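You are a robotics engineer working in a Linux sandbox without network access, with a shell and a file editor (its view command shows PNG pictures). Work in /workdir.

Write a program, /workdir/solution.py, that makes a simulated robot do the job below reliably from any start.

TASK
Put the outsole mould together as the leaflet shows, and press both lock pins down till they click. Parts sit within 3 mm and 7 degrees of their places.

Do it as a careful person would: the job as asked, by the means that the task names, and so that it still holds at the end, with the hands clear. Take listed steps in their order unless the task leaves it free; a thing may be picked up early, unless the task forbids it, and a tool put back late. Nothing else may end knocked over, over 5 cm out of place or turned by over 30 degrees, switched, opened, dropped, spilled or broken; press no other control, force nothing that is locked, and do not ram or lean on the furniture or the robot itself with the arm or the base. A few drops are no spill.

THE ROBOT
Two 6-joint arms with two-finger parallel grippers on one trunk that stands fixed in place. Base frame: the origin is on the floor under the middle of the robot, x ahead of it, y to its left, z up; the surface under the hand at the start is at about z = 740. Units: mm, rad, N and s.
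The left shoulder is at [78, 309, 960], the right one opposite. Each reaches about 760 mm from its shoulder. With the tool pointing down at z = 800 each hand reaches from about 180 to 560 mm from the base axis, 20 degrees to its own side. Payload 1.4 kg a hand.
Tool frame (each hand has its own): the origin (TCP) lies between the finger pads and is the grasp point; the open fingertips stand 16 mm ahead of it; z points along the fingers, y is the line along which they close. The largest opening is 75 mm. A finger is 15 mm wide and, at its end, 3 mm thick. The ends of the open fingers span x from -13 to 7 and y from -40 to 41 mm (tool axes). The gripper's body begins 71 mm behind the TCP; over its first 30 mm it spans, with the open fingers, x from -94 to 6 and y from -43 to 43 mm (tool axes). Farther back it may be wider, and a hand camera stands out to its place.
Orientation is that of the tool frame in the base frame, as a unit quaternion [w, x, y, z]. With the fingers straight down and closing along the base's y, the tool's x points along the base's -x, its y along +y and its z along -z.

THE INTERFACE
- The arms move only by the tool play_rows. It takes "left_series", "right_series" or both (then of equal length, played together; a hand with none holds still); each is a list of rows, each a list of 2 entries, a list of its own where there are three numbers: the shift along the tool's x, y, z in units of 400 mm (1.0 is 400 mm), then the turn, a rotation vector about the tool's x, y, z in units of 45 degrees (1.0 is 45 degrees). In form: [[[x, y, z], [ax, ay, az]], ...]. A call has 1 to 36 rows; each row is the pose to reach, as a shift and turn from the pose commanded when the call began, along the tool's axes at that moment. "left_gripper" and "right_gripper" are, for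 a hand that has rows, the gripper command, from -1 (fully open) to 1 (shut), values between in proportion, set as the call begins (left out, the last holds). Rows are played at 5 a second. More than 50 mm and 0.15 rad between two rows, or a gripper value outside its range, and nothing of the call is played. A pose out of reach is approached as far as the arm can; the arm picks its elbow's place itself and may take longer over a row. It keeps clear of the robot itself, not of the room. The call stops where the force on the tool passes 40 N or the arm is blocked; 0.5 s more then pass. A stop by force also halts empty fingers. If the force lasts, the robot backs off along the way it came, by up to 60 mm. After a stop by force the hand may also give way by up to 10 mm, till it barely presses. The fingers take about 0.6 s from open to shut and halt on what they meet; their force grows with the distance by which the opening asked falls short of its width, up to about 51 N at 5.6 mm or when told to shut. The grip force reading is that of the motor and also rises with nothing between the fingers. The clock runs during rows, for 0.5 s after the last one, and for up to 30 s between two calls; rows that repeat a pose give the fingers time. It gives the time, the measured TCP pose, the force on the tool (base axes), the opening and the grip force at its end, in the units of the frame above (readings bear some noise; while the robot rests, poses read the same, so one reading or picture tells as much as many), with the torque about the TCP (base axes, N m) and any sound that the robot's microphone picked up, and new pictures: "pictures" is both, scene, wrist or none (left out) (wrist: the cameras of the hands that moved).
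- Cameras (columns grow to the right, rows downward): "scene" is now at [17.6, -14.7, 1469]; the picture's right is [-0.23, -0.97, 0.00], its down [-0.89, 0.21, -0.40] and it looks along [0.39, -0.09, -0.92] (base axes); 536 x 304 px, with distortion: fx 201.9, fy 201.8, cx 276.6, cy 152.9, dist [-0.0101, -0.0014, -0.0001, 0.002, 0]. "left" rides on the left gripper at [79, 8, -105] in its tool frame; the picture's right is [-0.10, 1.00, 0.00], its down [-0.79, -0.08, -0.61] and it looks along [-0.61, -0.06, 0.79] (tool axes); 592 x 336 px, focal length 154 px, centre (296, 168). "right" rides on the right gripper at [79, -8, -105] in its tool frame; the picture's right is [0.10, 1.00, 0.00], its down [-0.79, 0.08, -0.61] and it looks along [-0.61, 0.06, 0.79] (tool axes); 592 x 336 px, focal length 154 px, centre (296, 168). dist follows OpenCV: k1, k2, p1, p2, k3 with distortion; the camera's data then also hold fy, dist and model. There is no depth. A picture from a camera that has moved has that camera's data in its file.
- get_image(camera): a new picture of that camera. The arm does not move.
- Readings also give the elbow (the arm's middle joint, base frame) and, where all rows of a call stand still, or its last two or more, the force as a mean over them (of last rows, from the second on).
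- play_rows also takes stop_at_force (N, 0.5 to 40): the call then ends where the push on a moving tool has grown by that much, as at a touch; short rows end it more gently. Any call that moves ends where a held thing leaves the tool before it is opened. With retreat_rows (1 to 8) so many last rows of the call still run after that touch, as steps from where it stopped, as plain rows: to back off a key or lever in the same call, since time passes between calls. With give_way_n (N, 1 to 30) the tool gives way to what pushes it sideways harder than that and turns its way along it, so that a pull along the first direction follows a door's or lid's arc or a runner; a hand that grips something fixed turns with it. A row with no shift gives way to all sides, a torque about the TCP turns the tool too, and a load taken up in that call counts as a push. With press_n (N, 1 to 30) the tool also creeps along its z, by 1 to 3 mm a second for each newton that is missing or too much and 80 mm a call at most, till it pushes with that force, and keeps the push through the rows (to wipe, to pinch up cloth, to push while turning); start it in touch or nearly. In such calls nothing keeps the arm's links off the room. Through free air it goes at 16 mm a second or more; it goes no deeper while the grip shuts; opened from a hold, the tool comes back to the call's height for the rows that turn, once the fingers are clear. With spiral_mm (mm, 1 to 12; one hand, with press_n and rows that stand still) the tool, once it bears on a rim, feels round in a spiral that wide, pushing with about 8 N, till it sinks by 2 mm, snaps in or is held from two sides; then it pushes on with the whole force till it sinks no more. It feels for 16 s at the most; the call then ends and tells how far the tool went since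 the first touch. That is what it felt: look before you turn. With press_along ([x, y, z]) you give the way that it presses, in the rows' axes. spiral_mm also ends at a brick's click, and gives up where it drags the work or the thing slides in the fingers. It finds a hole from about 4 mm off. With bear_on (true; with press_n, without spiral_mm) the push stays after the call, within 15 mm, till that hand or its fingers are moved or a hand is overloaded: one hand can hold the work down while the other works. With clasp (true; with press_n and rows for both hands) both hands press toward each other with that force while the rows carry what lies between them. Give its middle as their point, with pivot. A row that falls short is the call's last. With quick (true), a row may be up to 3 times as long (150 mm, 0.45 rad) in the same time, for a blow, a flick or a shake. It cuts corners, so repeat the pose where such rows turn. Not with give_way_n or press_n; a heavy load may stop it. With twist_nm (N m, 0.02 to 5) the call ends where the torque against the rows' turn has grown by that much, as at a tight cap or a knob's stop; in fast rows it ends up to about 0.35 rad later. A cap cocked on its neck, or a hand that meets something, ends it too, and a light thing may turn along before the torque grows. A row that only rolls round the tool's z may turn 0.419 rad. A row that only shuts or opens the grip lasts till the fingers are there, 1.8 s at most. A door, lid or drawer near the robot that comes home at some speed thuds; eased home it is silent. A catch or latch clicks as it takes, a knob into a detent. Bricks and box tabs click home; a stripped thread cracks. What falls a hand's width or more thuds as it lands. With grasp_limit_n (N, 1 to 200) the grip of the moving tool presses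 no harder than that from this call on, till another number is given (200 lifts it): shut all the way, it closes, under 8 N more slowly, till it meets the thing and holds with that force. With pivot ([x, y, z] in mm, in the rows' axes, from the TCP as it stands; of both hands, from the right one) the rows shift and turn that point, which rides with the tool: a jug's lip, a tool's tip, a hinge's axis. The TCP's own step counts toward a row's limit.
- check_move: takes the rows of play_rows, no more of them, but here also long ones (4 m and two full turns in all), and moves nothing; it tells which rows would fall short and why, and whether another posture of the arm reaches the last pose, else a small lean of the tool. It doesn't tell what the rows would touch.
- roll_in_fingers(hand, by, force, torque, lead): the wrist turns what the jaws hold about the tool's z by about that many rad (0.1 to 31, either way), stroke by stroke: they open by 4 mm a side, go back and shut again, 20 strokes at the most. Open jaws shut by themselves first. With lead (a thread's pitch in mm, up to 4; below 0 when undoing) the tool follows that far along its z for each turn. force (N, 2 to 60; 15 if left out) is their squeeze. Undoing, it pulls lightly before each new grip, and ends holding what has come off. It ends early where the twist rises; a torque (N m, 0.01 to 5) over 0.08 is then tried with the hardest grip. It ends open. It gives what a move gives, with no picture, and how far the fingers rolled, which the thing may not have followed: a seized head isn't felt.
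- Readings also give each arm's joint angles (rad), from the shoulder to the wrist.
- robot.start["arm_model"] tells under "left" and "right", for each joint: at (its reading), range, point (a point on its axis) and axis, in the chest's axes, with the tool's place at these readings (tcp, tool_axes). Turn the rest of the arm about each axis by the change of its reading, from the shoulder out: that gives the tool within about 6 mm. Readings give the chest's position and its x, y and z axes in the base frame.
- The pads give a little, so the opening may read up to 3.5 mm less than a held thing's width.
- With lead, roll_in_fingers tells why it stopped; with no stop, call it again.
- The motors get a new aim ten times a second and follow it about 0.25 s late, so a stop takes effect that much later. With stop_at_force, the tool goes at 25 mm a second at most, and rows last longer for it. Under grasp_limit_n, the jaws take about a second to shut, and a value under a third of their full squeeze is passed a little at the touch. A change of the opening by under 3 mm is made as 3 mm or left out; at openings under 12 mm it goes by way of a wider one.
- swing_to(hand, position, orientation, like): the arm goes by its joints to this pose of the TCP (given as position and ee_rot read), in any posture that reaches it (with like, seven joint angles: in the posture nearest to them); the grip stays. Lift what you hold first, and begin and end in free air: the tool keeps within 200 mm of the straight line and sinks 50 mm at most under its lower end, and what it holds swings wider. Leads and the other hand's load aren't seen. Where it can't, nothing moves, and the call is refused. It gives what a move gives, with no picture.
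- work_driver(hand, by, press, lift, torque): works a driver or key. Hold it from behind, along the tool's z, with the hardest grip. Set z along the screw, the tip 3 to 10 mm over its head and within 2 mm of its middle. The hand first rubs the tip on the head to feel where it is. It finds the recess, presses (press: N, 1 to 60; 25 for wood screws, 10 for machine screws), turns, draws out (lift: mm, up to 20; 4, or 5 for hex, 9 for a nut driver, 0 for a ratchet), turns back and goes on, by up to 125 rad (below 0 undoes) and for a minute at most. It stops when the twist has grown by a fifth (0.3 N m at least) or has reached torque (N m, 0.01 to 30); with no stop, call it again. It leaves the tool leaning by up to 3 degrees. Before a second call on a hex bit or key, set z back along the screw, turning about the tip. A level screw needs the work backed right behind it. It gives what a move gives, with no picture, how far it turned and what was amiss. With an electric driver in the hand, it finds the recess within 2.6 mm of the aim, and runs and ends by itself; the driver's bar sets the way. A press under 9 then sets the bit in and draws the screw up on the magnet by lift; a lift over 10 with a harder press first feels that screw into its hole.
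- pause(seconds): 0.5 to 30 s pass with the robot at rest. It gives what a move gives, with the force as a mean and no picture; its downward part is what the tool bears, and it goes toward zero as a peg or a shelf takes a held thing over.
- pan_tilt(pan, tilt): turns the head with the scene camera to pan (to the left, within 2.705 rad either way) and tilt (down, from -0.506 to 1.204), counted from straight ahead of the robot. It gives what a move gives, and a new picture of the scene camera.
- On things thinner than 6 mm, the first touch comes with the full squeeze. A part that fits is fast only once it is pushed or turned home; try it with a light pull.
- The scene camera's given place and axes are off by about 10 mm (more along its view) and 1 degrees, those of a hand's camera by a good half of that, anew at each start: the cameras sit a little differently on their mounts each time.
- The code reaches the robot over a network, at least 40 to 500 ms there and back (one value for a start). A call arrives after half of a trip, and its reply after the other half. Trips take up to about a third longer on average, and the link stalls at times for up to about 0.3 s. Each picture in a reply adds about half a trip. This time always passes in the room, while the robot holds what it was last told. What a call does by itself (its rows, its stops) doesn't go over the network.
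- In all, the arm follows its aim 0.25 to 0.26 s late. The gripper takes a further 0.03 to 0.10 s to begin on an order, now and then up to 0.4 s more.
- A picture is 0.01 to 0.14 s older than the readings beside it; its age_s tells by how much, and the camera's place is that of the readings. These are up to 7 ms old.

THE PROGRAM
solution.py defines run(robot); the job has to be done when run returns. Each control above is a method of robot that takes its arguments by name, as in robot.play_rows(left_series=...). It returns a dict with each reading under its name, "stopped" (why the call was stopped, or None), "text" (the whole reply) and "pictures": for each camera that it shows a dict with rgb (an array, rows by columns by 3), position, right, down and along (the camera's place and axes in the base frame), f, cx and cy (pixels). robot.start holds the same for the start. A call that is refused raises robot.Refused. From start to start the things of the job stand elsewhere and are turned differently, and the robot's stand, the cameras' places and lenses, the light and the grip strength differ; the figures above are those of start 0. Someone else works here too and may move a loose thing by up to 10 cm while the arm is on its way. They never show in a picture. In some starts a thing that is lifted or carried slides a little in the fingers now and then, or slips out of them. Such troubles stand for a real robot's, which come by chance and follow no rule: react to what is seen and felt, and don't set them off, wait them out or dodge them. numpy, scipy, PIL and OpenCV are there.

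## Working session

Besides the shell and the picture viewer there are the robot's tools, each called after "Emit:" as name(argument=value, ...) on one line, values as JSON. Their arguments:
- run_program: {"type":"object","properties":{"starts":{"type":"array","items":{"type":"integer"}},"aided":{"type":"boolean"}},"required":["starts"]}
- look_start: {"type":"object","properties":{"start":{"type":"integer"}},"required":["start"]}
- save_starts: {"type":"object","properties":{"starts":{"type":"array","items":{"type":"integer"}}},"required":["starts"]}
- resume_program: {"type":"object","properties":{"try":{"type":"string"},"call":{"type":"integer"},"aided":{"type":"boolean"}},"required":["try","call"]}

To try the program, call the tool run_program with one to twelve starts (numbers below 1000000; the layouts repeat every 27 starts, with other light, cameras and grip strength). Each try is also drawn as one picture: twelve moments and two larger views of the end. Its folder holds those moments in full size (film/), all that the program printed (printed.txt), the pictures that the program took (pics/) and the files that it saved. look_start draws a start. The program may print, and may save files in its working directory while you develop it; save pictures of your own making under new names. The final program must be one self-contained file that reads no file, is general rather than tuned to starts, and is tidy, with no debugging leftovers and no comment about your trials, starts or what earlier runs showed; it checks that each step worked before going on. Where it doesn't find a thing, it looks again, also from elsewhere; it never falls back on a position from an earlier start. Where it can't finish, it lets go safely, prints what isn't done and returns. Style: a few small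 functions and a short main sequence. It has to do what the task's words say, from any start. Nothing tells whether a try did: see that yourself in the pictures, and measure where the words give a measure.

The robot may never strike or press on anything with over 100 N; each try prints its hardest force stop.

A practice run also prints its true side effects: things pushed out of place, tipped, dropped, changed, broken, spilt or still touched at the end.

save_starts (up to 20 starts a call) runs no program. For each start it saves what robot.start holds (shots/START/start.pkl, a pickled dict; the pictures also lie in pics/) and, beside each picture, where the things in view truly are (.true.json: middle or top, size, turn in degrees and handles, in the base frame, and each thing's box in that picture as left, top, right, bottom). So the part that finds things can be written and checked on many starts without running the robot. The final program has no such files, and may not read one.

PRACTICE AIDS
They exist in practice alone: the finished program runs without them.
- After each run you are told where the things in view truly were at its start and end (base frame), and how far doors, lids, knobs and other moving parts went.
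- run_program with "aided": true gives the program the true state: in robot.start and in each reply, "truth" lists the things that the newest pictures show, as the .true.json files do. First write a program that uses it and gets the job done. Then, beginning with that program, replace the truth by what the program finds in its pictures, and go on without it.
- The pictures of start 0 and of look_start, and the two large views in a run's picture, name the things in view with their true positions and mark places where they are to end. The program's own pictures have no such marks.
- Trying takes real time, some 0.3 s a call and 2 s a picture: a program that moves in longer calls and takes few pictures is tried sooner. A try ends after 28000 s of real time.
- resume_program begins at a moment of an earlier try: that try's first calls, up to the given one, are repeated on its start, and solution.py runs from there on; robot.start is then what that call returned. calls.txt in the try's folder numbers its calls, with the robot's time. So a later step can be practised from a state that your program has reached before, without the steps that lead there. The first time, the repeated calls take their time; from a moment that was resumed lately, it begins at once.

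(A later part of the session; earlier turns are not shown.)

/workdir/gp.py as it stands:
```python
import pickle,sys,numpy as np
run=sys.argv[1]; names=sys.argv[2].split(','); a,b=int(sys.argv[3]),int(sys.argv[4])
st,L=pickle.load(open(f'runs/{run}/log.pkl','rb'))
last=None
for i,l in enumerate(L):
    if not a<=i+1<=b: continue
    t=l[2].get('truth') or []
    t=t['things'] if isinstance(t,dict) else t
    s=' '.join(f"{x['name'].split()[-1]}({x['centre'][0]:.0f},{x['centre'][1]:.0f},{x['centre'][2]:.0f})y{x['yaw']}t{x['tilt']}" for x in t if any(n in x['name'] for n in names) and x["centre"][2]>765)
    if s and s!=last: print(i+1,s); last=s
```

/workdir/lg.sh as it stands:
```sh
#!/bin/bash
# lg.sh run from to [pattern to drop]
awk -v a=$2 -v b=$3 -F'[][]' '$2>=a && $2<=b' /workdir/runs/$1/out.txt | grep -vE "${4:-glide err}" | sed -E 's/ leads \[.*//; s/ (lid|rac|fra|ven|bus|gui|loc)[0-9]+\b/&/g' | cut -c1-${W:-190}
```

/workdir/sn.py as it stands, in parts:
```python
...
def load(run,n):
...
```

```bash
cd /workdir && grep -E "#|look|TROUBLE|SOUND" runs/042_start2/out.txt | awk -F'[][]' '$2>=36' | sed -E 's/ inn / /' | cut -c1-190
```

```text
[36] look l [-153. -209. 22.] [0.2 0.4 -0. ] bas86 rac100 ven35 fra0 lid70 loc75 q3 0.4 | lock pin [-114.5 -248.7 10.1] up [-41.2 39.8] yaw -156.1 err [-0. -2.1 0.2]
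[38] look l [-152. -210. 51.] [0.8 -0. -0.2] bas79 rac16 ven49 bus67 fra0 lid69 loc79 q3 0.4 | lock pin [-113.2 -249.4 38.9] up [-41.3 39.7] yaw -157.9 err [1.1 -2. 1.1]
[40] look l [110. -8. 141.] [0.4 0. 1.3] bas66 ven66 gui69 sta83 toe60 fra6 lid56 loc50 q3 0.4 | lock pin [117.1 1.5 85.4] up [1. -0.8] yaw 45.0 err [-0.6 0.1 -1.6]
[43] look l [111. -10. 124.] [-0.9 -1.2 -0.9] bas64 ven74 gui81 sta64 toe60 arc84 fra2 lid54 loc55 q3 0.4 | lock pin [118.7 -1.3 69.3] up [0.5 -0.2] yaw 44.7 err [-1.3 -0.4 -0.7]
[47] look l [112. -10. 117.] [0.1 0.1 0.2] bas62 ven56 gui70 sta0 toe57 arc80 fra2 lid52 loc48 q3 0.4 | lock pin [119.5 -0.5 62.1] up [0.4 -0.3] yaw 44.7 err [-1.5 -0.6 -0.9]
[48] # above lid [119.4 -0.2] [119.4 -0.4 61.6] F [1.2 1.7 0. ] V(56,-2,60)t0y-149 G(93,-1,40)t3 L(121,-0,63)t2 
[49] # pecked [122.2 3.3 55.5] F [-0.6 -0.6 2.4] V(56,-2,60)t0y-149 G(93,-1,40)t3 L(123,3,58)t3 
[51] look l [111. -12. 116.] [0.2 -0.4 0.2] bas59 ven67 gui71 toe51 arc80 fra5 lid56 loc64 q3 0.4 | lock pin [118.5 -2.7 60.8] up [0.5 0.1] yaw 44.9 err [-1.5 -0.6 -1.2]
[56] look l [111. -10. 114.] [-0.4 0. -0.8] bas59 ven62 gui61 toe55 arc79 fra2 lid52 loc60 q3 0.4 | lock pin [118.7 -0.9 59.3] up [0.7 -0. ] yaw 44.8 err [-1.2 -0.9 -1.8]
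[67] # above lid [119.3 0.1] [119.7 0.6 63.8] F [-1.7 -1.7 0.5] V(56,-2,60)t0y-149 G(93,-1,40)t3 L(120,2,67)t3 
[68] # pecked [119.6 1.2 53. ] F [-1.8 -1.8 3.4] V(58,-0,60)t0y-149 G(94,-0,40)t1 L(120,2,57)t3 
[70] look l [112. -10. 121.] [-1.1 0. -0. ] bas68 ven55 gui62 sta0 toe59 arc80 fra8 lid51 loc68 q3 0.4 | lock pin [119.9 -1. 65.8] up [0.4 -0.3] yaw 44.7 err [-1.2 -1.1 -1.2]
[75] look l [114. -5. 117.] [0.2 -0.4 -0.1] bas65 ven57 gui72 toe52 arc81 fra7 lid46 loc67 q3 0.4 | lock pin [122.1 4.4 61.8] up [-0. -0.8] yaw 44.8 err [-1.2 -1. -1.2]
[86] # above lid [120.4 2.5] [122.5 4.9 63.6] F [-1.9 -0.3 -2. ] V(58,-0,60)t0y-149 G(94,-0,40)t0 L(124,6,67)t3 
[87] # pecked [124.2 7.1 54.9] F [-0.8 0.1 3.5] V(58,-0,60)t0y-149 G(94,-0,40)t0 L(125,7,58)t4 
[89] look l [114. -6. 121.] [-0.3 -0.2 0.4] bas70 ven60 gui68 sta0 toe52 arc83 fra10 lid52 loc61 q3 0.4 | lock pin [122.6 4. 65.8] up [0. -0.7] yaw 44.7 err [-1.7 -0.4 -1.2]
[94] look l [111. -8. 116.] [0.9 -0. 0.5] bas65 ven62 gui62 toe53 arc79 fra14 lid43 loc67 q3 0.4 | lock pin [119.6 1.5 60.8] up [0.1 -0.6] yaw 44.8 err [-1.6 -0.9 -1.2]
[96] # above lid [120.7 2.7] [119.3 1. 62.1] F [1.3 0.7 -1.9] V(58,-0,60)t0y-149 G(94,-0,40)t0 L(120,2,64)t3 
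[97] # pecked [117.5 -1.3 44.9] F [0.9 0.9 2.1] V(58,-0,60)t0y-149 G(94,-0,40)t0 L(119,-0,47)t2 
[98] # side [119.6 -0.3 48.3] F [0.8 3. -2.9] V(58,-0,60)t0y-149 G(94,-0,40)t0 L(120,-0,49)t2 
[99] # side [114.5 -2.4 49.4] F [5. 2.9 -0.7] V(56,-1,60)t0y-149 G(93,-0,40)t3 L(116,-2,51)t3 
[100] # side [114.7 1.9 47.5] F [-2.5 -5.8 0.3] V(56,1,60)t0y-148 G(93,1,40)t3 L(117,2,50)t3 
[101] # side [117.7 -5.2 48. ] F [2.4 6.7 -3.2] V(56,-2,60)t0y-150 G(93,-1,40)t3 L(117,-3,50)t3 
[105] # centred (0, 0) [117. -1.7 44.9] [117.1 -1.9 50.4] F [0.9 0.3 0.9] V(56,-1,60)t0y-149 G(93,-1,40)t3 L(118,-1,52)t3 
[106] # z48 [116. -3.4 45.1] F [0.3 -0.4 1.9] V(56,-2,60)t0y-149 G(93,-1,40)t3 L(117,-3,48)t2 
[107] # z46 [116.4 -2.9 44.5] F [1.3 -0.6 1.3] V(56,-2,60)t0y-149 G(93,-1,40)t3 L(117,-2,46)t2 
[108] # z44 [117.2 -2. 43.5] F [-0.9 0. 1.6] V(56,-2,60)t0y-149 G(93,-1,40)t3 L(118,-2,45)t3 
[109] # z42 [116.9 -2.3 41. ] F [-1.9 -3.4 2.4] V(57,-1,60)t0y-149 G(93,-1,40)t3 L(118,-2,43)t4 
[110] # z40 [117. -2.4 41.1] F [-1.4 -2.5 2.5] V(57,-1,60)t0y-149 G(93,-1,40)t3 L(118,-2,43)t4 
[111] # z38 [116.8 -3. 38.7] F [-1.4 -1.5 4.4] V(57,-1,60)t0y-149 G(93,-1,40)t3 L(118,-2,42)t4 
[112] # z36 [117.2 -1.9 39.3] F [-2.6 -3.3 4.1] V(57,-1,60)t0y-149 G(94,-1,40)t3 L(118,-2,41)t4 
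[113] # z34 [116.9 -2.4 37.2] F [-3.5 -4.1 5.3] V(57,-1,60)t0y-149 G(94,-1,40)t3 L(118,-2,40)t4 
[114] # z32 [117.1 -2. 34.1] F [-5. -7.1 4.9] V(57,-1,60)t0y-149 G(94,-1,40)t2 L(118,-2,37)t4 
[115] # z30 [117. -2.2 31.8] F [-3.7 -5.4 5.5] V(57,-1,60)t0y-149 G(94,-1,40)t2 L(118,-1,35)t3 
[116] # z28 [118.1 -1. 32.8] F [-3.8 -6. 6.1] V(57,-1,60)t0y-149 G(94,-1,40)t2 L(119,-1,35)t3 
[117] # z26 [120.1 0.7 32.6] F [-2.8 -4.4 8.2] V(57,-1,60)t0y-149 G(94,-0,40)t1 L(119,-0,35)t1 
[118] # z24 [120.4 0.5 31.3] F [-4.9 -7. 8.8] V(57,-1,60)t0y-149 G(94,-0,40)t1 L(120,-0,35)t1 
[119] # up30 [120.4 0.8 33. ] F [-1. 0. -1.8] V(57,-1,60)t0y-149 G(94,-0,40)t0 L(120,-0,35)t1 
[120] # up34 [120. 0.5 32.6] F [3.4 3.8 -5. ] V(57,-1,60)t0y-149 G(94,-0,40)t0 L(120,-0,35)t1 
[121] # up38 [118.5 -0.4 34.1] F [3.9 5.3 -6.7] V(57,-1,60)t0y-149 G(94,-0,40)t0 L(119,-1,35)t2 
[122] # up42 [117.4 -0.9 37.2] F [3.3 3.6 -5.3] V(57,-1,60)t0y-149 G(94,-0,40)t0 L(119,-1,38)t3 
[123] # up46 [116.9 -0.5 51.7] F [-0.1 0.6 -2.4] V(57,-1,60)t0y-149 G(94,-0,40)t0 L(118,-1,53)t3 
[124] # up50 [117.1 -3.2 45.8] F [-2.7 -3.7 2.1] V(57,-2,60)t0y-150 G(94,-1,40)t1 L(118,-3,48)t3 
[125] # up54 [116.3 -3.9 52.4] F [0.1 -0.4 -3.1] V(57,-2,60)t0y-150 G(94,-1,40)t3 L(118,-4,54)t2 
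[126] # up58 [115.2 -5.2 57. ] F [0. 0.9 -2. ] V(57,-2,60)t0y-150 G(94,-1,40)t3 L(117,-5,59)t2 
[127] # up62 [117.1 -1.2 64.8] F [0.3 0.5 -2.6] V(57,-2,60)t0y-150 G(94,-1,40)t3 L(118,-1,67)t3 
[131] look l [111. -8. 116.] [-0.8 -0.5 -0. ] bas64 ven57 gui81 toe59 arc82 fra1 lid52 loc69 q3 0.4 | lock pin [118.5 0.7 60.7] up [0.7 0.2] yaw 44.7 err [-1.4 -0.2 -1.3]
[136] look l [113. -10. 117.] [-0.1 -0.3 0.1] bas63 ven60 gui56 toe49 arc78 fra1 lid54 loc65 q3 0.4 | lock pin [121. -0. 62.6] up [-0. -0.6] yaw 45.0 err [-1.3 -0.3 -1.4]
[138] # above lid [120.2 -0.2] [120.2 -0.6 61.9] F [-0.8 -0.3 -1.7] V(57,-2,60)t0y-150 G(94,-1,40)t3 L(122,-0,64)t3 
[139] # pecked [123.7 4.6 54.2] F [-0.7 -2.9 4.4] V(57,-2,60)t0y-150 G(94,-1,40)t2 L(125,5,58)t5 
[141] look l [113. -9. 120.] [0.1 -0.5 0.2] bas64 ven64 gui80 sta0 toe54 arc81 fra0 lid54 loc65 q3 0.4 | lock pin [121.6 0.8 65. ] up [0.2 -0.7] yaw 44.6 err [-1.6 -0.6 -1. ]
[146] look l [110. -8. 117.] [-1.1 1. 0.2] bas61 ven62 gui69 toe51 arc79 fra0 lid52 loc67 q3 0.4 | lock pin [118.7 2.5 62.7] up [-0.1 -1. ] yaw 45.2 err [-1.6 -1. -1.3]
[151] look l [114. -11. 117.] [1. -0.6 0.5] bas57 ven56 gui73 toe54 arc77 fra1 lid54 loc70 q3 0.4 | lock pin [121.9 -1.5 62.1] up [0. -0.7] yaw 44.6 err [-1.3 -0.8 -0.9]
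[154] # above lid [120.2 -0.4] [120.6 -0.4 62.4] F [-1.2 -3. 0. ] V(57,-2,60)t0y-150 G(94,-1,40)t2 L(122,-0,64)t3 
[155] # pecked [125.8 5.3 54.8] F [-1.8 -2.7 4.1] V(57,-2,60)t0y-149 G(94,-1,40)t2 L(126,6,58)t4 
[157] look l [111. -9. 116.] [-0.5 -0.2 -0.3] bas60 ven63 gui53 toe56 arc81 fra2 lid54 loc67 q3 0.4 | lock pin [119.2 0.4 61.6] up [0.6 -0.3] yaw 45.1 err [-1.8 -0.8 -1.4]
[162] look l [112. -9. 114.] [-0.6 -0.2 -0.3] bas59 ven67 gui67 toe60 arc79 fra1 lid46 loc68 q3 0.4 | lock pin [119.8 0.4 58.7] up [0.4 -0.4] yaw 44.9 err [-1.2 -0.8 -1.3]
[167] look l [112. -10. 114.] [0.1 0.1 0.2] bas57 ven64 gui55 toe57 arc82 fra1 lid52 loc65 q3 0.4 | lock pin [119.8 -0.8 59.1] up [0.2 -0.2] yaw 45.0 err [-1.4 -0.9 -0.9]
[170] # above lid [120.2 0.1] [121.3 1.3 61.9] F [-0.6 -0.2 -1.1] V(57,-2,60)t0y-149 G(94,-1,40)t2 L(123,2,65)t3 
[171] # pecked [125. 6.3 55. ] F [-1. -0.1 2.9] V(57,-2,60)t0y-149 G(94,-1,40)t2 L(126,6,58)t4 
[173] look l [115. -8. 117.] [0.3 -0.3 0.5] bas65 ven62 gui74 toe57 arc79 fra2 lid56 loc64 q3 0.4 | lock pin [122.5 1.8 62.7] up [0.3 -0.5] yaw 44.6 err [-1.6 -0.4 -1.3]
[175] look l [112. -12. 116.] [0.7 -0.6 0.1] bas59 ven65 gui62 toe62 arc83 fra1 lid51 loc62 q3 0.4 | lock pin [119.9 -2.1 61.7] up [0.3 -0.6] yaw 44.6 err [-1.2 -1.4 -1.3]
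[178] look l [109. -11. 116.] [-1.1 0.4 -0.5] bas60 ven67 gui67 toe55 arc80 fra2 lid51 loc69 q3 0.4 | lock pin [117.2 -1.3 61.5] up [0.1 -0.6] yaw 44.9 err [-2.1 -0.6 -0.5]
[188] # above lid [120.2 -0.1] [118.4 -1.4 61.6] F [0.5 1.2 0.7] V(57,-2,60)t0y-149 G(94,-1,40)t2 L(121,-0,65)t3 
[189] # pecked [120.6 0.8 53.5] F [-1.7 -2.6 6.1] V(59,-0,60)t0y-149 G(94,1,40)t1 L(122,2,56)t3 
[191] look l [111. -10. 119.] [-0.7 0. 0.3] bas67 ven65 gui81 toe50 arc84 fra5 lid50 loc67 q3 0.4 | lock pin [119.4 -0.5 64.2] up [-0.1 -1. ] yaw 44.8 err [-1.9 -1. -0.8]
[194] look l [113. -6. 117.] [0.3 -0.4 -0.4] bas64 ven66 gui78 toe59 arc81 fra5 lid54 loc67 q3 0.4 | lock pin [120.9 3.3 62.6] up [0.2 -0.1] yaw 44.7 err [-2.3 -0.7 -1.4]
[200] # above lid [121.4 2. ] [120.1 2.9 62. ] F [-0.9 -0.5 -3.5] V(59,-0,60)t0y-149 G(94,-0,40)t1 L(122,4,64)t3 
[201] # pecked [123.4 7.1 54.2] F [-0.7 -0.1 3.6] V(59,-0,60)t0y-149 G(94,-0,40)t1 L(125,8,58)t4 
[203] look l [112. -6. 121.] [-0.6 -0.4 -0.5] bas72 ven61 gui75 sta0 toe54 arc82 fra5 lid54 loc64 q3 0.4 | lock pin [120.6 3.8 66.6] up [-0.1 -1. ] yaw 44.8 err [-1.7 -0.7 -1.4]
[207] look l [114. -8. 117.] [0. 0.3 1. ] bas63 ven66 gui86 toe55 arc84 fra6 lid50 loc66 q3 0.4 | lock pin [122.2 1.8 62.9] up [0.3 -0.8] yaw 45.1 err [-1.9 -0.6 -1.1]
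[214] # above lid [121.7 2.2] [122.3 0.9 61.2] F [-0.2 -0.1 -2. ] V(59,-0,60)t0y-149 G(94,-0,40)t1 L(124,1,63)t2 
[215] # pecked [125.6 4.2 54.5] F [-1.4 -1.3 3.9] V(59,-0,60)t0y-149 G(94,-0,40)t1 L(127,5,58)t3 
[217] look l [116. -8. 118.] [0.6 -0.2 0.9] bas60 ven62 gui81 toe57 arc80 fra13 lid54 loc65 q3 0.4 | lock pin [123.9 1.4 63. ] up [0.1 -0.8] yaw 44.7 err [-1.4 -1. -1. ]
[222] look l [117. -4. 118.] [-0.4 0.8 0.4] bas67 ven62 gui68 sta0 toe51 arc81 fra10 lid56 loc66 q3 0.4 | lock pin [124.7 6.4 63.6] up [0. -1.] yaw 45.0 err [-1.6 -1.1 -0.4]
[231] # above lid [121.9 2.3] [124.9 5. 61.2] F [-0. -0.6 1.1] V(59,-0,60)t0y-149 G(94,-0,40)t1 L(126,5,62)t2 
[232] # pecked [128. 9.1 56.2] F [-0.3 -0.2 3.4] V(59,-0,60)t0y-149 G(94,-0,40)t1 L(128,9,58)t3 
[234] look l [116. -5. 116.] [-0.7 -0.8 -1.3] bas60 ven67 gui71 toe57 arc80 fra14 lid54 loc65 q3 0.4 | lock pin [124.1 3.8 61.8] up [0.4 -0.2] yaw 44.8 err [-2. -0.2 -1.2]
[239] look l [111. -9. 118.] [-0.2 0.7 1. ] bas61 ven58 gui80 toe66 arc85 fra11 lid50 loc67 q3 0.4 | lock pin [119.3 0.9 63.5] up [-0.1 -0.9] yaw 44.8 err [-1.1 -0.5 -0.5]
[244] # above lid [121.8 2.4] [118.6 -0.5 60. ] F [0.1 -0. -1.3] V(59,-0,60)t0y-149 G(94,-0,40)t1 L(120,-0,61)t2 
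[245] # pecked [118.1 -1.7 44.7] F [0.1 0.2 2.3] V(59,-1,60)t0y-149 G(95,-0,40)t1 L(120,-1,47)t2 
[246] # side [121.1 -1.7 47.9] F [-2.3 2.5 -2.5] V(60,-1,60)t0y-149 G(95,-0,40)t2 L(122,-2,49)t2 
[247] # side [113.6 -3. 48.2] F [3.5 1.5 -2. ] V(57,-1,60)t0y-150 G(94,-1,40)t2 L(117,-3,51)t2 
[248] # side [114.5 3. 48.2] F [-1.6 -5.4 0.3] V(57,1,60)t0y-148 G(94,1,40)t3 L(118,2,50)t2 
[249] # side [116.6 -4.7 46.9] F [1.9 3.7 -2.3] V(57,-2,60)t0y-150 G(94,-1,40)t3 L(118,-4,49)t2 
[254] # centred (0, 1.5) [117.3 0.6 44.7] [117.6 0.9 49. ] F [0.2 0.2 -0.8] V(58,-0,60)t0y-149 G(94,-0,40)t0 L(120,-0,50)t2 
[255] # z48 [116.5 -1.1 46. ] F [0.6 -0.1 -1.3] V(58,-0,60)t0y-149 G(94,-0,40)t0 L(119,-1,49)t2 
[256] # z46 [116.5 -0.7 45.2] F [-2.4 -3.4 1.3] V(58,-0,60)t0y-149 G(94,-0,40)t0 L(119,-1,47)t2 
[257] # z44 [116.5 -0.7 45.2] F [-3.3 -5. 2.2] V(58,-0,60)t0y-149 G(94,-0,40)t0 L(119,-1,47)t2 
[258] # z42 [117.5 -0.2 41.1] F [-2.4 -3.3 2.3] V(58,-0,60)t0y-149 G(94,-0,40)t0 L(119,-0,43)t1 
[259] # z40 [117.4 -0.5 39.5] F [0.2 -1. 3.5] V(58,-0,60)t0y-149 G(94,-0,40)t0 L(119,-0,42)t1 
[260] # z38 [117.9 -0.2 39.5] F [-1.2 -1.5 5.1] V(58,-0,60)t0y-149 G(94,-0,40)t0 L(119,-0,42)t1 
[261] # z36 [117.8 0.1 38.9] F [-1.4 -2.2 5.5] V(58,-0,60)t0y-149 G(94,-0,40)t0 L(119,-0,41)t1 
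[262] # z34 [117.7 -0. 35.4] F [-2.1 -1.8 4.7] V(58,-0,60)t0y-149 G(94,-0,40)t0 L(119,-0,38)t1 
[263] # z32 [117.7 0.1 34.3] F [-1.8 -2.4 5.4] V(58,-0,60)t0y-149 G(94,-0,40)t0 L(119,-0,37)t1 
[264] # z30 [118.2 1.1 32.8] F [-3.4 -4.3 6.8] V(58,-0,60)t0y-149 G(94,-0,40)t0 L(120,-0,35)t1 
[265] # z28 [118.9 1.6 32.1] F [-3.5 -4.3 6.8] V(58,-0,60)t0y-149 G(94,-0,40)t0 L(120,-0,35)t2 
[266] # z26 [119.7 2. 31. ] F [-4.1 -6. 6.7] V(58,-0,60)t0y-149 G(94,-0,40)t0 L(120,-0,35)t3 
[267] # z24 [120.5 2.9 30.8] F [-5.3 -6.9 7. ] V(58,-0,60)t0y-149 G(94,-0,40)t0 L(121,1,35)t4 
[268] # up30 [120.5 3.2 32.6] F [2.7 4.4 -2.4] V(58,-0,60)t0y-149 G(94,-0,40)t0 L(121,1,35)t4 
[269] # up34 [120. 2.9 32.5] F [1.6 3.1 -4.1] V(58,-0,60)t0y-149 G(94,-0,40)t0 L(121,1,35)t4 
[270] # up38 [120. 3.1 33.4] F [2.9 4.2 -5.7] V(58,-0,60)t0y-149 G(94,-0,40)t0 L(121,1,35)t4 
[271] # up42 [117. 0.8 34. ] F [4.4 5.7 -6.7] V(58,-0,60)t0y-149 G(94,-0,40)t0 L(120,-0,35)t1 
[272] # up46 [116.9 -0. 38.7] F [0.8 2.9 -6.3] V(58,-0,60)t0y-149 G(94,-0,40)t0 L(119,-1,39)t1 
[273] # up50 [118.7 2.6 54.9] F [0.3 1.5 -2.1] V(59,1,60)t0y-149 G(95,-0,40)t1 L(121,1,56)t2 
[274] # up54 [117.9 0.1 54.2] F [2.4 3.2 -1.7] V(59,1,60)t0y-149 G(95,-0,40)t1 L(120,-1,56)t2 
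[275] # up58 [117.3 0.6 59.4] F [0.9 0.5 -1.9] V(59,1,60)t0y-149 G(95,-0,40)t1 L(120,-0,61)t2 
[276] # up62 [115.6 -3. 59.4] F [-1.2 -1. -3. ] V(59,1,60)t0y-149 G(95,-0,40)t1 L(118,-3,61)t1 
[277] # up66 [115.5 -2.1 63.3] F [0.1 -0.4 -2.5] V(59,1,60)t0y-149 G(95,-0,40)t1 L(118,-3,65)t1 
[281] look l [111. -8. 114.] [0. -0.7 0.1] bas56 ven67 gui84 toe61 arc82 fra13 lid51 loc69 q3 0.4 | lock pin [117.7 0.7 59.5] up [1. 0.1] yaw 45.2 err [-1. -0.2 -0.5]
[285] look l [114. -7. 115.] [-0.5 -0.2 -0.2] bas64 ven58 gui83 toe49 arc80 fra13 lid51 loc66 q3 0.4 | lock pin [121.5 1.9 60.5] up [0.5 -0.2] yaw 45.0 err [-1.4 -1.2 -0.5]
[296] # above lid [122. 2.8] [122.3 3.4 63.2] F [-1.7 -1.8 0. ] V(59,1,60)t0y-149 G(95,-0,40)t1 L(123,4,66)t2 
[297] # pecked [127.2 9.1 54.6] F [-1.5 -1.7 3.6] V(59,1,60)t0y-149 G(95,-0,40)t1 L(127,10,58)t4 
[299] look l [115. -7. 120.] [0.6 0.5 1.3] bas64 ven63 gui68 sta0 toe56 arc81 fra9 lid57 loc60 q3 0.4 | lock pin [123.7 3. 66. ] up [-0.3 -0.7] yaw 44.6 err [0.3 -0.4 1. ]
[303] look l [113. -7. 115.] [-1.1 -0.8 -0.7] bas65 ven71 gui81 toe58 arc80 fra14 lid49 loc64 q3 0.4 | lock pin [120.5 2. 61.2] up [0.5 -0.5] yaw 44.8 err [-1.6 -1.3 0.2]
[308] look l [113. -6. 117.] [-0.3 -0.2 -0.4] bas63 ven63 gui74 toe54 arc81 fra9 lid52 loc67 q3 0.4 | lock pin [121.3 3.8 62.9] up [0.2 -0.8] yaw 45.1 err [-0.9 -0.6 -0.1]
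[319] # above lid [121.8 3. ] [122.3 3. 62.9] F [0.7 1.4 -0.4] V(59,1,60)t0y-149 G(95,-0,40)t1 L(123,3,64)t2 
[320] # pecked [125.2 7.2 54.6] F [-0.7 0. 4.6] V(59,1,60)t0y-149 G(95,-0,40)t1 L(126,8,58)t3 
[322] look l [113. -6. 121.] [0.3 0.2 1. ] bas70 ven59 gui65 sta0 toe53 arc82 fra12 lid54 loc63 q3 0.4 | lock pin [121.3 3.6 66.8] up [0.1 -0.8] yaw 45.1 err [-0.9 -0.9 -0.2]
[324] look l [115. -4. 114.] [-0.3 -0.1 0.2] bas67 ven67 gui75 toe54 arc80 fra16 lid48 loc71 q3 0.4 | lock pin [123. 5.1 60.2] up [0.3 -0.6] yaw 45.0 err [-1.1 -1.2 0.2]
[326] # above lid [121.9 3.1] [123.3 4.7 63.3] F [0.7 -0.5 -1.5] V(59,1,60)t0y-149 G(95,-0,40)t1 L(125,4,64)t1 
[327] # pecked [128.2 8.8 56.5] F [-1.2 -1.3 3.6] V(59,1,60)t0y-149 G(95,-0,40)t1 L(128,8,58)t3 
[329] look l [117. -3. 118.] [-0. -1. -0.4] bas70 ven71 gui63 sta0 toe50 arc81 fra14 lid50 loc67 q3 0.4 | lock pin [124.9 6.7 64.1] up [0. -0.9] yaw 44.9 err [-1.4 -0.7 0.1]
[334] look l [112. -9. 115.] [0.3 -0.3 -0.5] bas63 ven74 gui62 toe50 arc78 fra15 lid48 loc65 q3 0.4 | lock pin [119.3 0.8 61.2] up [0.6 -0.4] yaw 45.2 err [-1.6 -0.4 0.2]
[339] # above lid [121.8 3. ] [120.2 1.4 61.6] F [-1.8 -2.7 -0.8] V(59,1,60)t0y-149 G(95,-0,40)t1 L(121,2,64)t1 
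[340] # pecked [118.3 -1.3 41. ] F [0.1 0.2 1.7] V(58,-0,60)t0y-149 G(95,-0,40)t1 L(119,-0,43)t1 
[341] # side [122.3 -2.2 48.5] F [-0.3 3.6 -2. ] V(59,-0,60)t0y-149 G(95,-0,40)t2 L(121,-1,50)t1 
[342] # side [115.5 -2.3 50.1] F [4.7 2.5 -1.6] V(57,-0,60)t0y-149 G(94,-0,40)t0 L(118,-2,53)t1 
[343] # side [117.5 2.4 47.4] F [-2.5 -6.4 0.6] V(57,2,60)t0y-148 G(94,1,40)t3 L(119,3,50)t1 
[344] # side [118.3 -5.2 47.9] F [2.7 6.2 -2.1] V(57,-2,60)t0y-150 G(94,-1,40)t3 L(118,-3,49)t1 
[354] # centred (-1.5, 0) [117.4 -1.4 41. ] [117.5 -1.4 50.3] F [0.3 0.5 0.2] V(57,-0,60)t0y-149 G(94,-0,40)t1 L(118,-1,52)t1 
[355] # z48 [117.4 -1.5 48. ] F [-1.3 -2.8 1.5] V(57,-0,60)t0y-149 G(94,-0,40)t1 L(118,-1,50)t1 
[356] # z46 [117.9 -1.8 44.9] F [-1.3 -2.1 1.1] V(57,-0,60)t0y-149 G(94,-0,40)t1 L(119,-1,47)t1 
[357] # z44 [117.7 -1.9 42.1] F [-0.5 0.3 2.7] V(57,-0,60)t0y-149 G(94,-0,40)t0 L(118,-1,44)t1 
[358] # z42 [117.5 -2.1 40.8] F [0.7 -0.5 1.9] V(57,-0,60)t0y-149 G(94,-0,40)t0 L(119,-1,43)t2 
[359] # z40 [117.8 -1.7 40.5] F [-0.1 -0.3 3.7] V(57,-0,60)t0y-149 G(94,-0,40)t0 L(119,-1,42)t2 
[360] # z38 [117.7 -2.5 39. ] F [0.2 -1.5 3.2] V(57,-0,60)t0y-149 G(94,-0,40)t0 L(119,-1,42)t2 
[361] # z36 [117.3 -2.4 38. ] F [-1.3 -1.2 4.1] V(57,-0,60)t0y-149 G(94,-0,40)t0 L(119,-1,42)t2 
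[362] # z34 [117.6 -1.8 37.5] F [-2.5 -5.1 5. ] V(57,-0,60)t0y-149 G(94,-0,40)t0 L(119,-1,40)t2 
[363] # z32 [117.9 -1.8 36. ] F [-3.1 -4.8 4.3] V(57,-0,60)t0y-149 G(94,-0,40)t0 L(119,-1,38)t2 
[364] # z30 [118. -2. 32.7] F [-4.5 -6.7 6. ] V(57,-0,60)t0y-149 G(94,-0,40)t0 L(119,-1,36)t2 
[365] # z28 [118.9 -1.2 32.3] F [-4.1 -4.4 6.7] V(57,-0,60)t0y-149 G(94,-0,40)t0 L(119,-0,35)t1 
[366] # z26 [119.6 -0.5 31.4] F [-2. -3.6 7.5] V(57,-0,60)t0y-149 G(94,-0,40)t0 L(119,-0,35)t1 
[367] # z24 [120.5 0.8 31.7] F [-2.4 -5. 8.1] V(58,-0,60)t0y-149 G(94,-0,40)t0 L(120,-0,35)t2 
[368] # up30 [120.3 1. 32.6] F [0.7 0.4 -2.9] V(58,-0,60)t0y-149 G(94,-0,40)t0 L(120,-0,35)t2 
[369] # up34 [120.2 0.8 33.1] F [2.6 2.7 -5.6] V(58,-0,60)t0y-149 G(94,-0,40)t0 L(120,-0,35)t2 
[370] # up38 [118.4 -0.1 33.8] F [5.2 4.7 -7.2] V(58,-0,60)t0y-149 G(94,-0,40)t0 L(120,-0,35)t1 
[371] # up42 [118.1 0.4 34.9] F [4.3 3.9 -8.7] V(58,-0,60)t0y-149 G(94,-0,40)t0 L(120,-0,35)t1 
[372] # up46 [117.3 -1. 51.5] F [2.5 3.4 -1.3] V(58,-0,60)t0y-149 G(94,-0,40)t0 L(119,-1,53)t1 
[373] # up50 [117.2 -2.4 45.2] F [-0.8 -2.8 1.8] V(58,-1,60)t0y-149 G(94,-0,40)t0 L(119,-2,47)t1 
[374] # up54 [116.4 -3.5 54.7] F [0.2 -0.6 -3.1] V(58,-1,60)t0y-149 G(94,-0,40)t0 L(118,-3,57)t1 
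[375] # up58 [116.6 -3.3 60.2] F [0.8 -0.4 -3. ] V(58,-1,60)t0y-149 G(94,-0,40)t0 L(118,-3,61)t1 
[376] # up62 [116.4 -3.5 59.6] F [-1.2 -3. -0.1] V(58,-1,60)t0y-149 G(94,-0,40)t0 L(118,-3,62)t1 
[377] # up66 [117.1 -2.6 67. ] F [0.6 1. -3.4] V(58,-1,60)t0y-149 G(94,-0,40)t0 L(118,-2,68)t1 
```

```bash
cd /workdir && ls runs/042_start2/pics | head -5; python3 - <<'E'
import pickle,cv2,numpy as np
st,L=pickle.load(open('/workdir/runs/042_start2/log.pkl','rb'))
ims=[]
for i in (36,38,40,43):
    p=L[i-1][2]['pictures']['left']['rgb']
    im=np.array(p)[...,::-1]
    cv2.imwrite(f'/workdir/v/p{i}.png',im)
    ims.append(cv2.resize(im[110:260,220:370],None,fx=4,fy=4,interpolation=cv2.INTER_CUBIC))
cv2.imwrite('/workdir/v/a.png',np.vstack([np.hstack(ims[:2]),np.hstack(ims[2:])]))
E
```

```text
372_left.json
372_left.png
374_left.json
374_left.png
376_left.json
```

View /workdir/v/a.png

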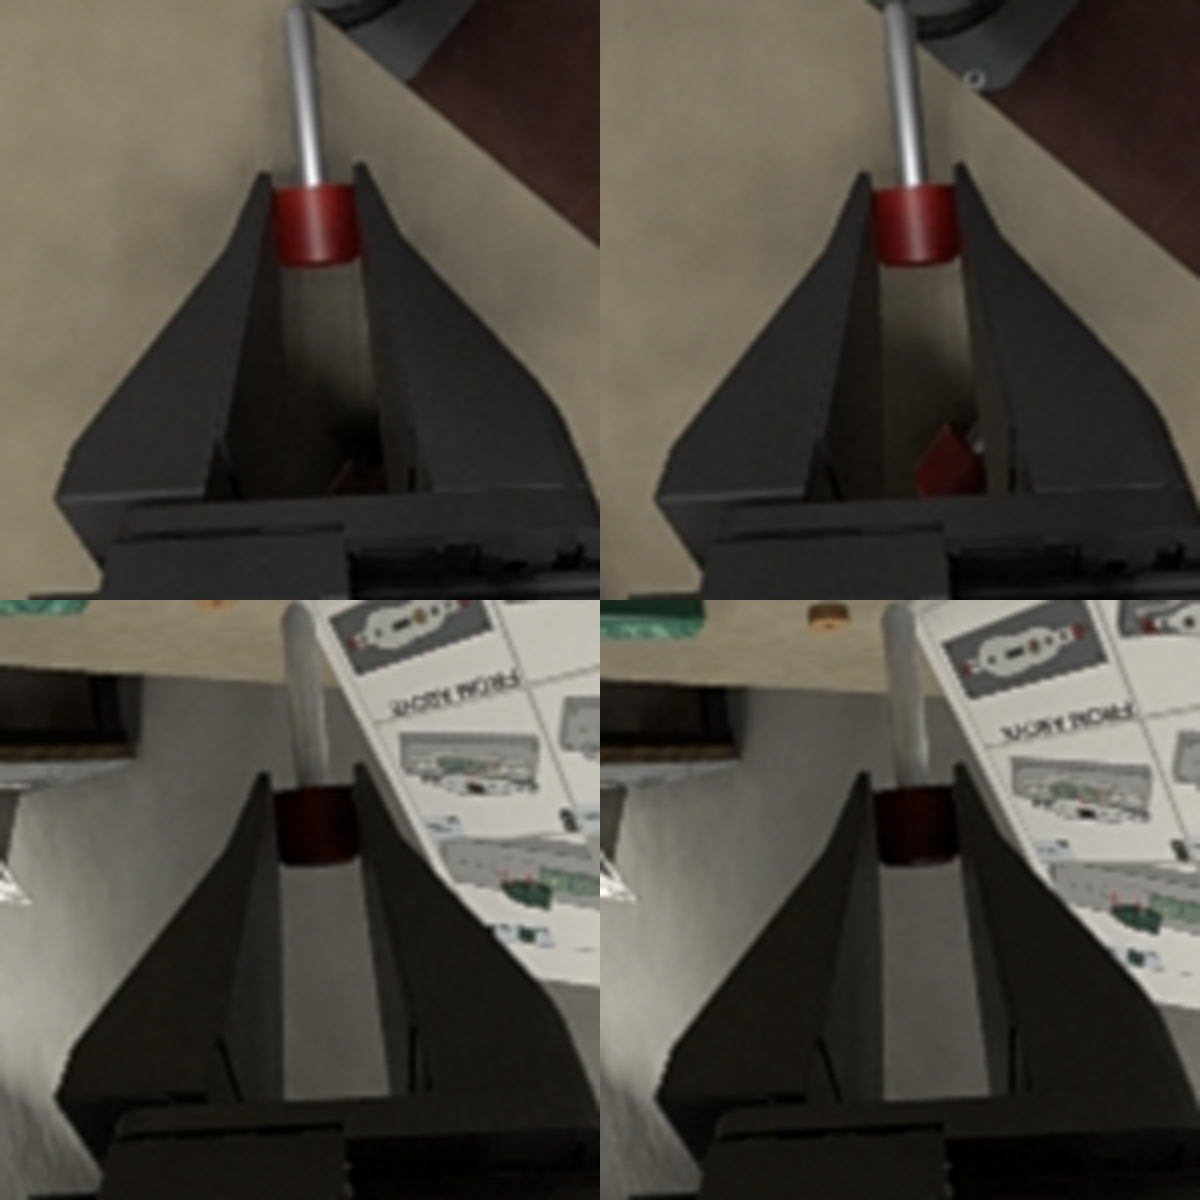

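```bash
cd /workdir && python3 gp.py 041_start2 lock 209 236 | sed -E 's/pin\(49[0-9],-[0-9]+,8[0-9]+\)y[0-9.]+t[0-9]+ ?//' | cut -c1-60 | paste - - - ; W=170 ./lg.sh 041_start2 212 223 'glide err|look'
```

```text
209 pin(310,320,777)y88.0t90	210 pin(495,235,858)y154.0t5	212 pin(495,229,839)y153.0t6
215 pin(497,228,830)y153.0t7	216 pin(498,228,831)y153.0t6	218 pin(495,228,828)y153.0t10
219 pin(494,228,828)y153.0t8	220 pin(498,227,827)y153.0t11	221 pin(498,234,828)y154.0t12
224 pin(497,234,838)y154.0t12	225 pin(495,230,843)y154.0t9	226 pin(494,230,843)y154.0t9
228 pin(493,230,831)y154.0t8	230 pin(491,228,828)y153.0t7	231 pin(493,228,828)y153.0t11
232 pin(496,227,827)y153.0t16	233 pin(493,230,827)y153.0t18	236 pin(493,230,836)y153.0t18
[218]  urge lag [1. -4.1 -1.5] [-1.2 -0.4 -0.1] F [-0.9 -3.3 4.7] lock pin [-119.1 -4.8 55. ] up [0.6 4. ] yaw 74.7 err [-1.1 -0.7 -2.1] 
[219]  urge lag [1.7 -2.1 0.9] [-0.2 -0.3 -0.1] F [-0.1 -2.3 8.1] lock pin [-118.8 -2.6 54.3] up [-0.2 -0.5] yaw 74.8 err [-1.2 0.2 -2.7] 
[220]  urge lag [3. 2.9 7. ] [1.1 -0.6 -0.3] F [-0.9 -3.6 7.5] lock pin [-117.1 3.8 53.5] up [-0.5 -1.7] yaw 74.6 err [-0.7 1.9 -2.5] 
[221]  urge lag [0.4 2.1 3.1] [0.5 -0.4 0.1] F [-2. -1.9 7.7] lock pin [-120.1 2.5 53.6] up [-0.3 -1.2] yaw 75.0 err [3.5 0.9 -3.4] 
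[223] == sunk False [-3.8 4.8 22.1] true err [-0.7 3. -0.6] yaw 244 tilt 12
```

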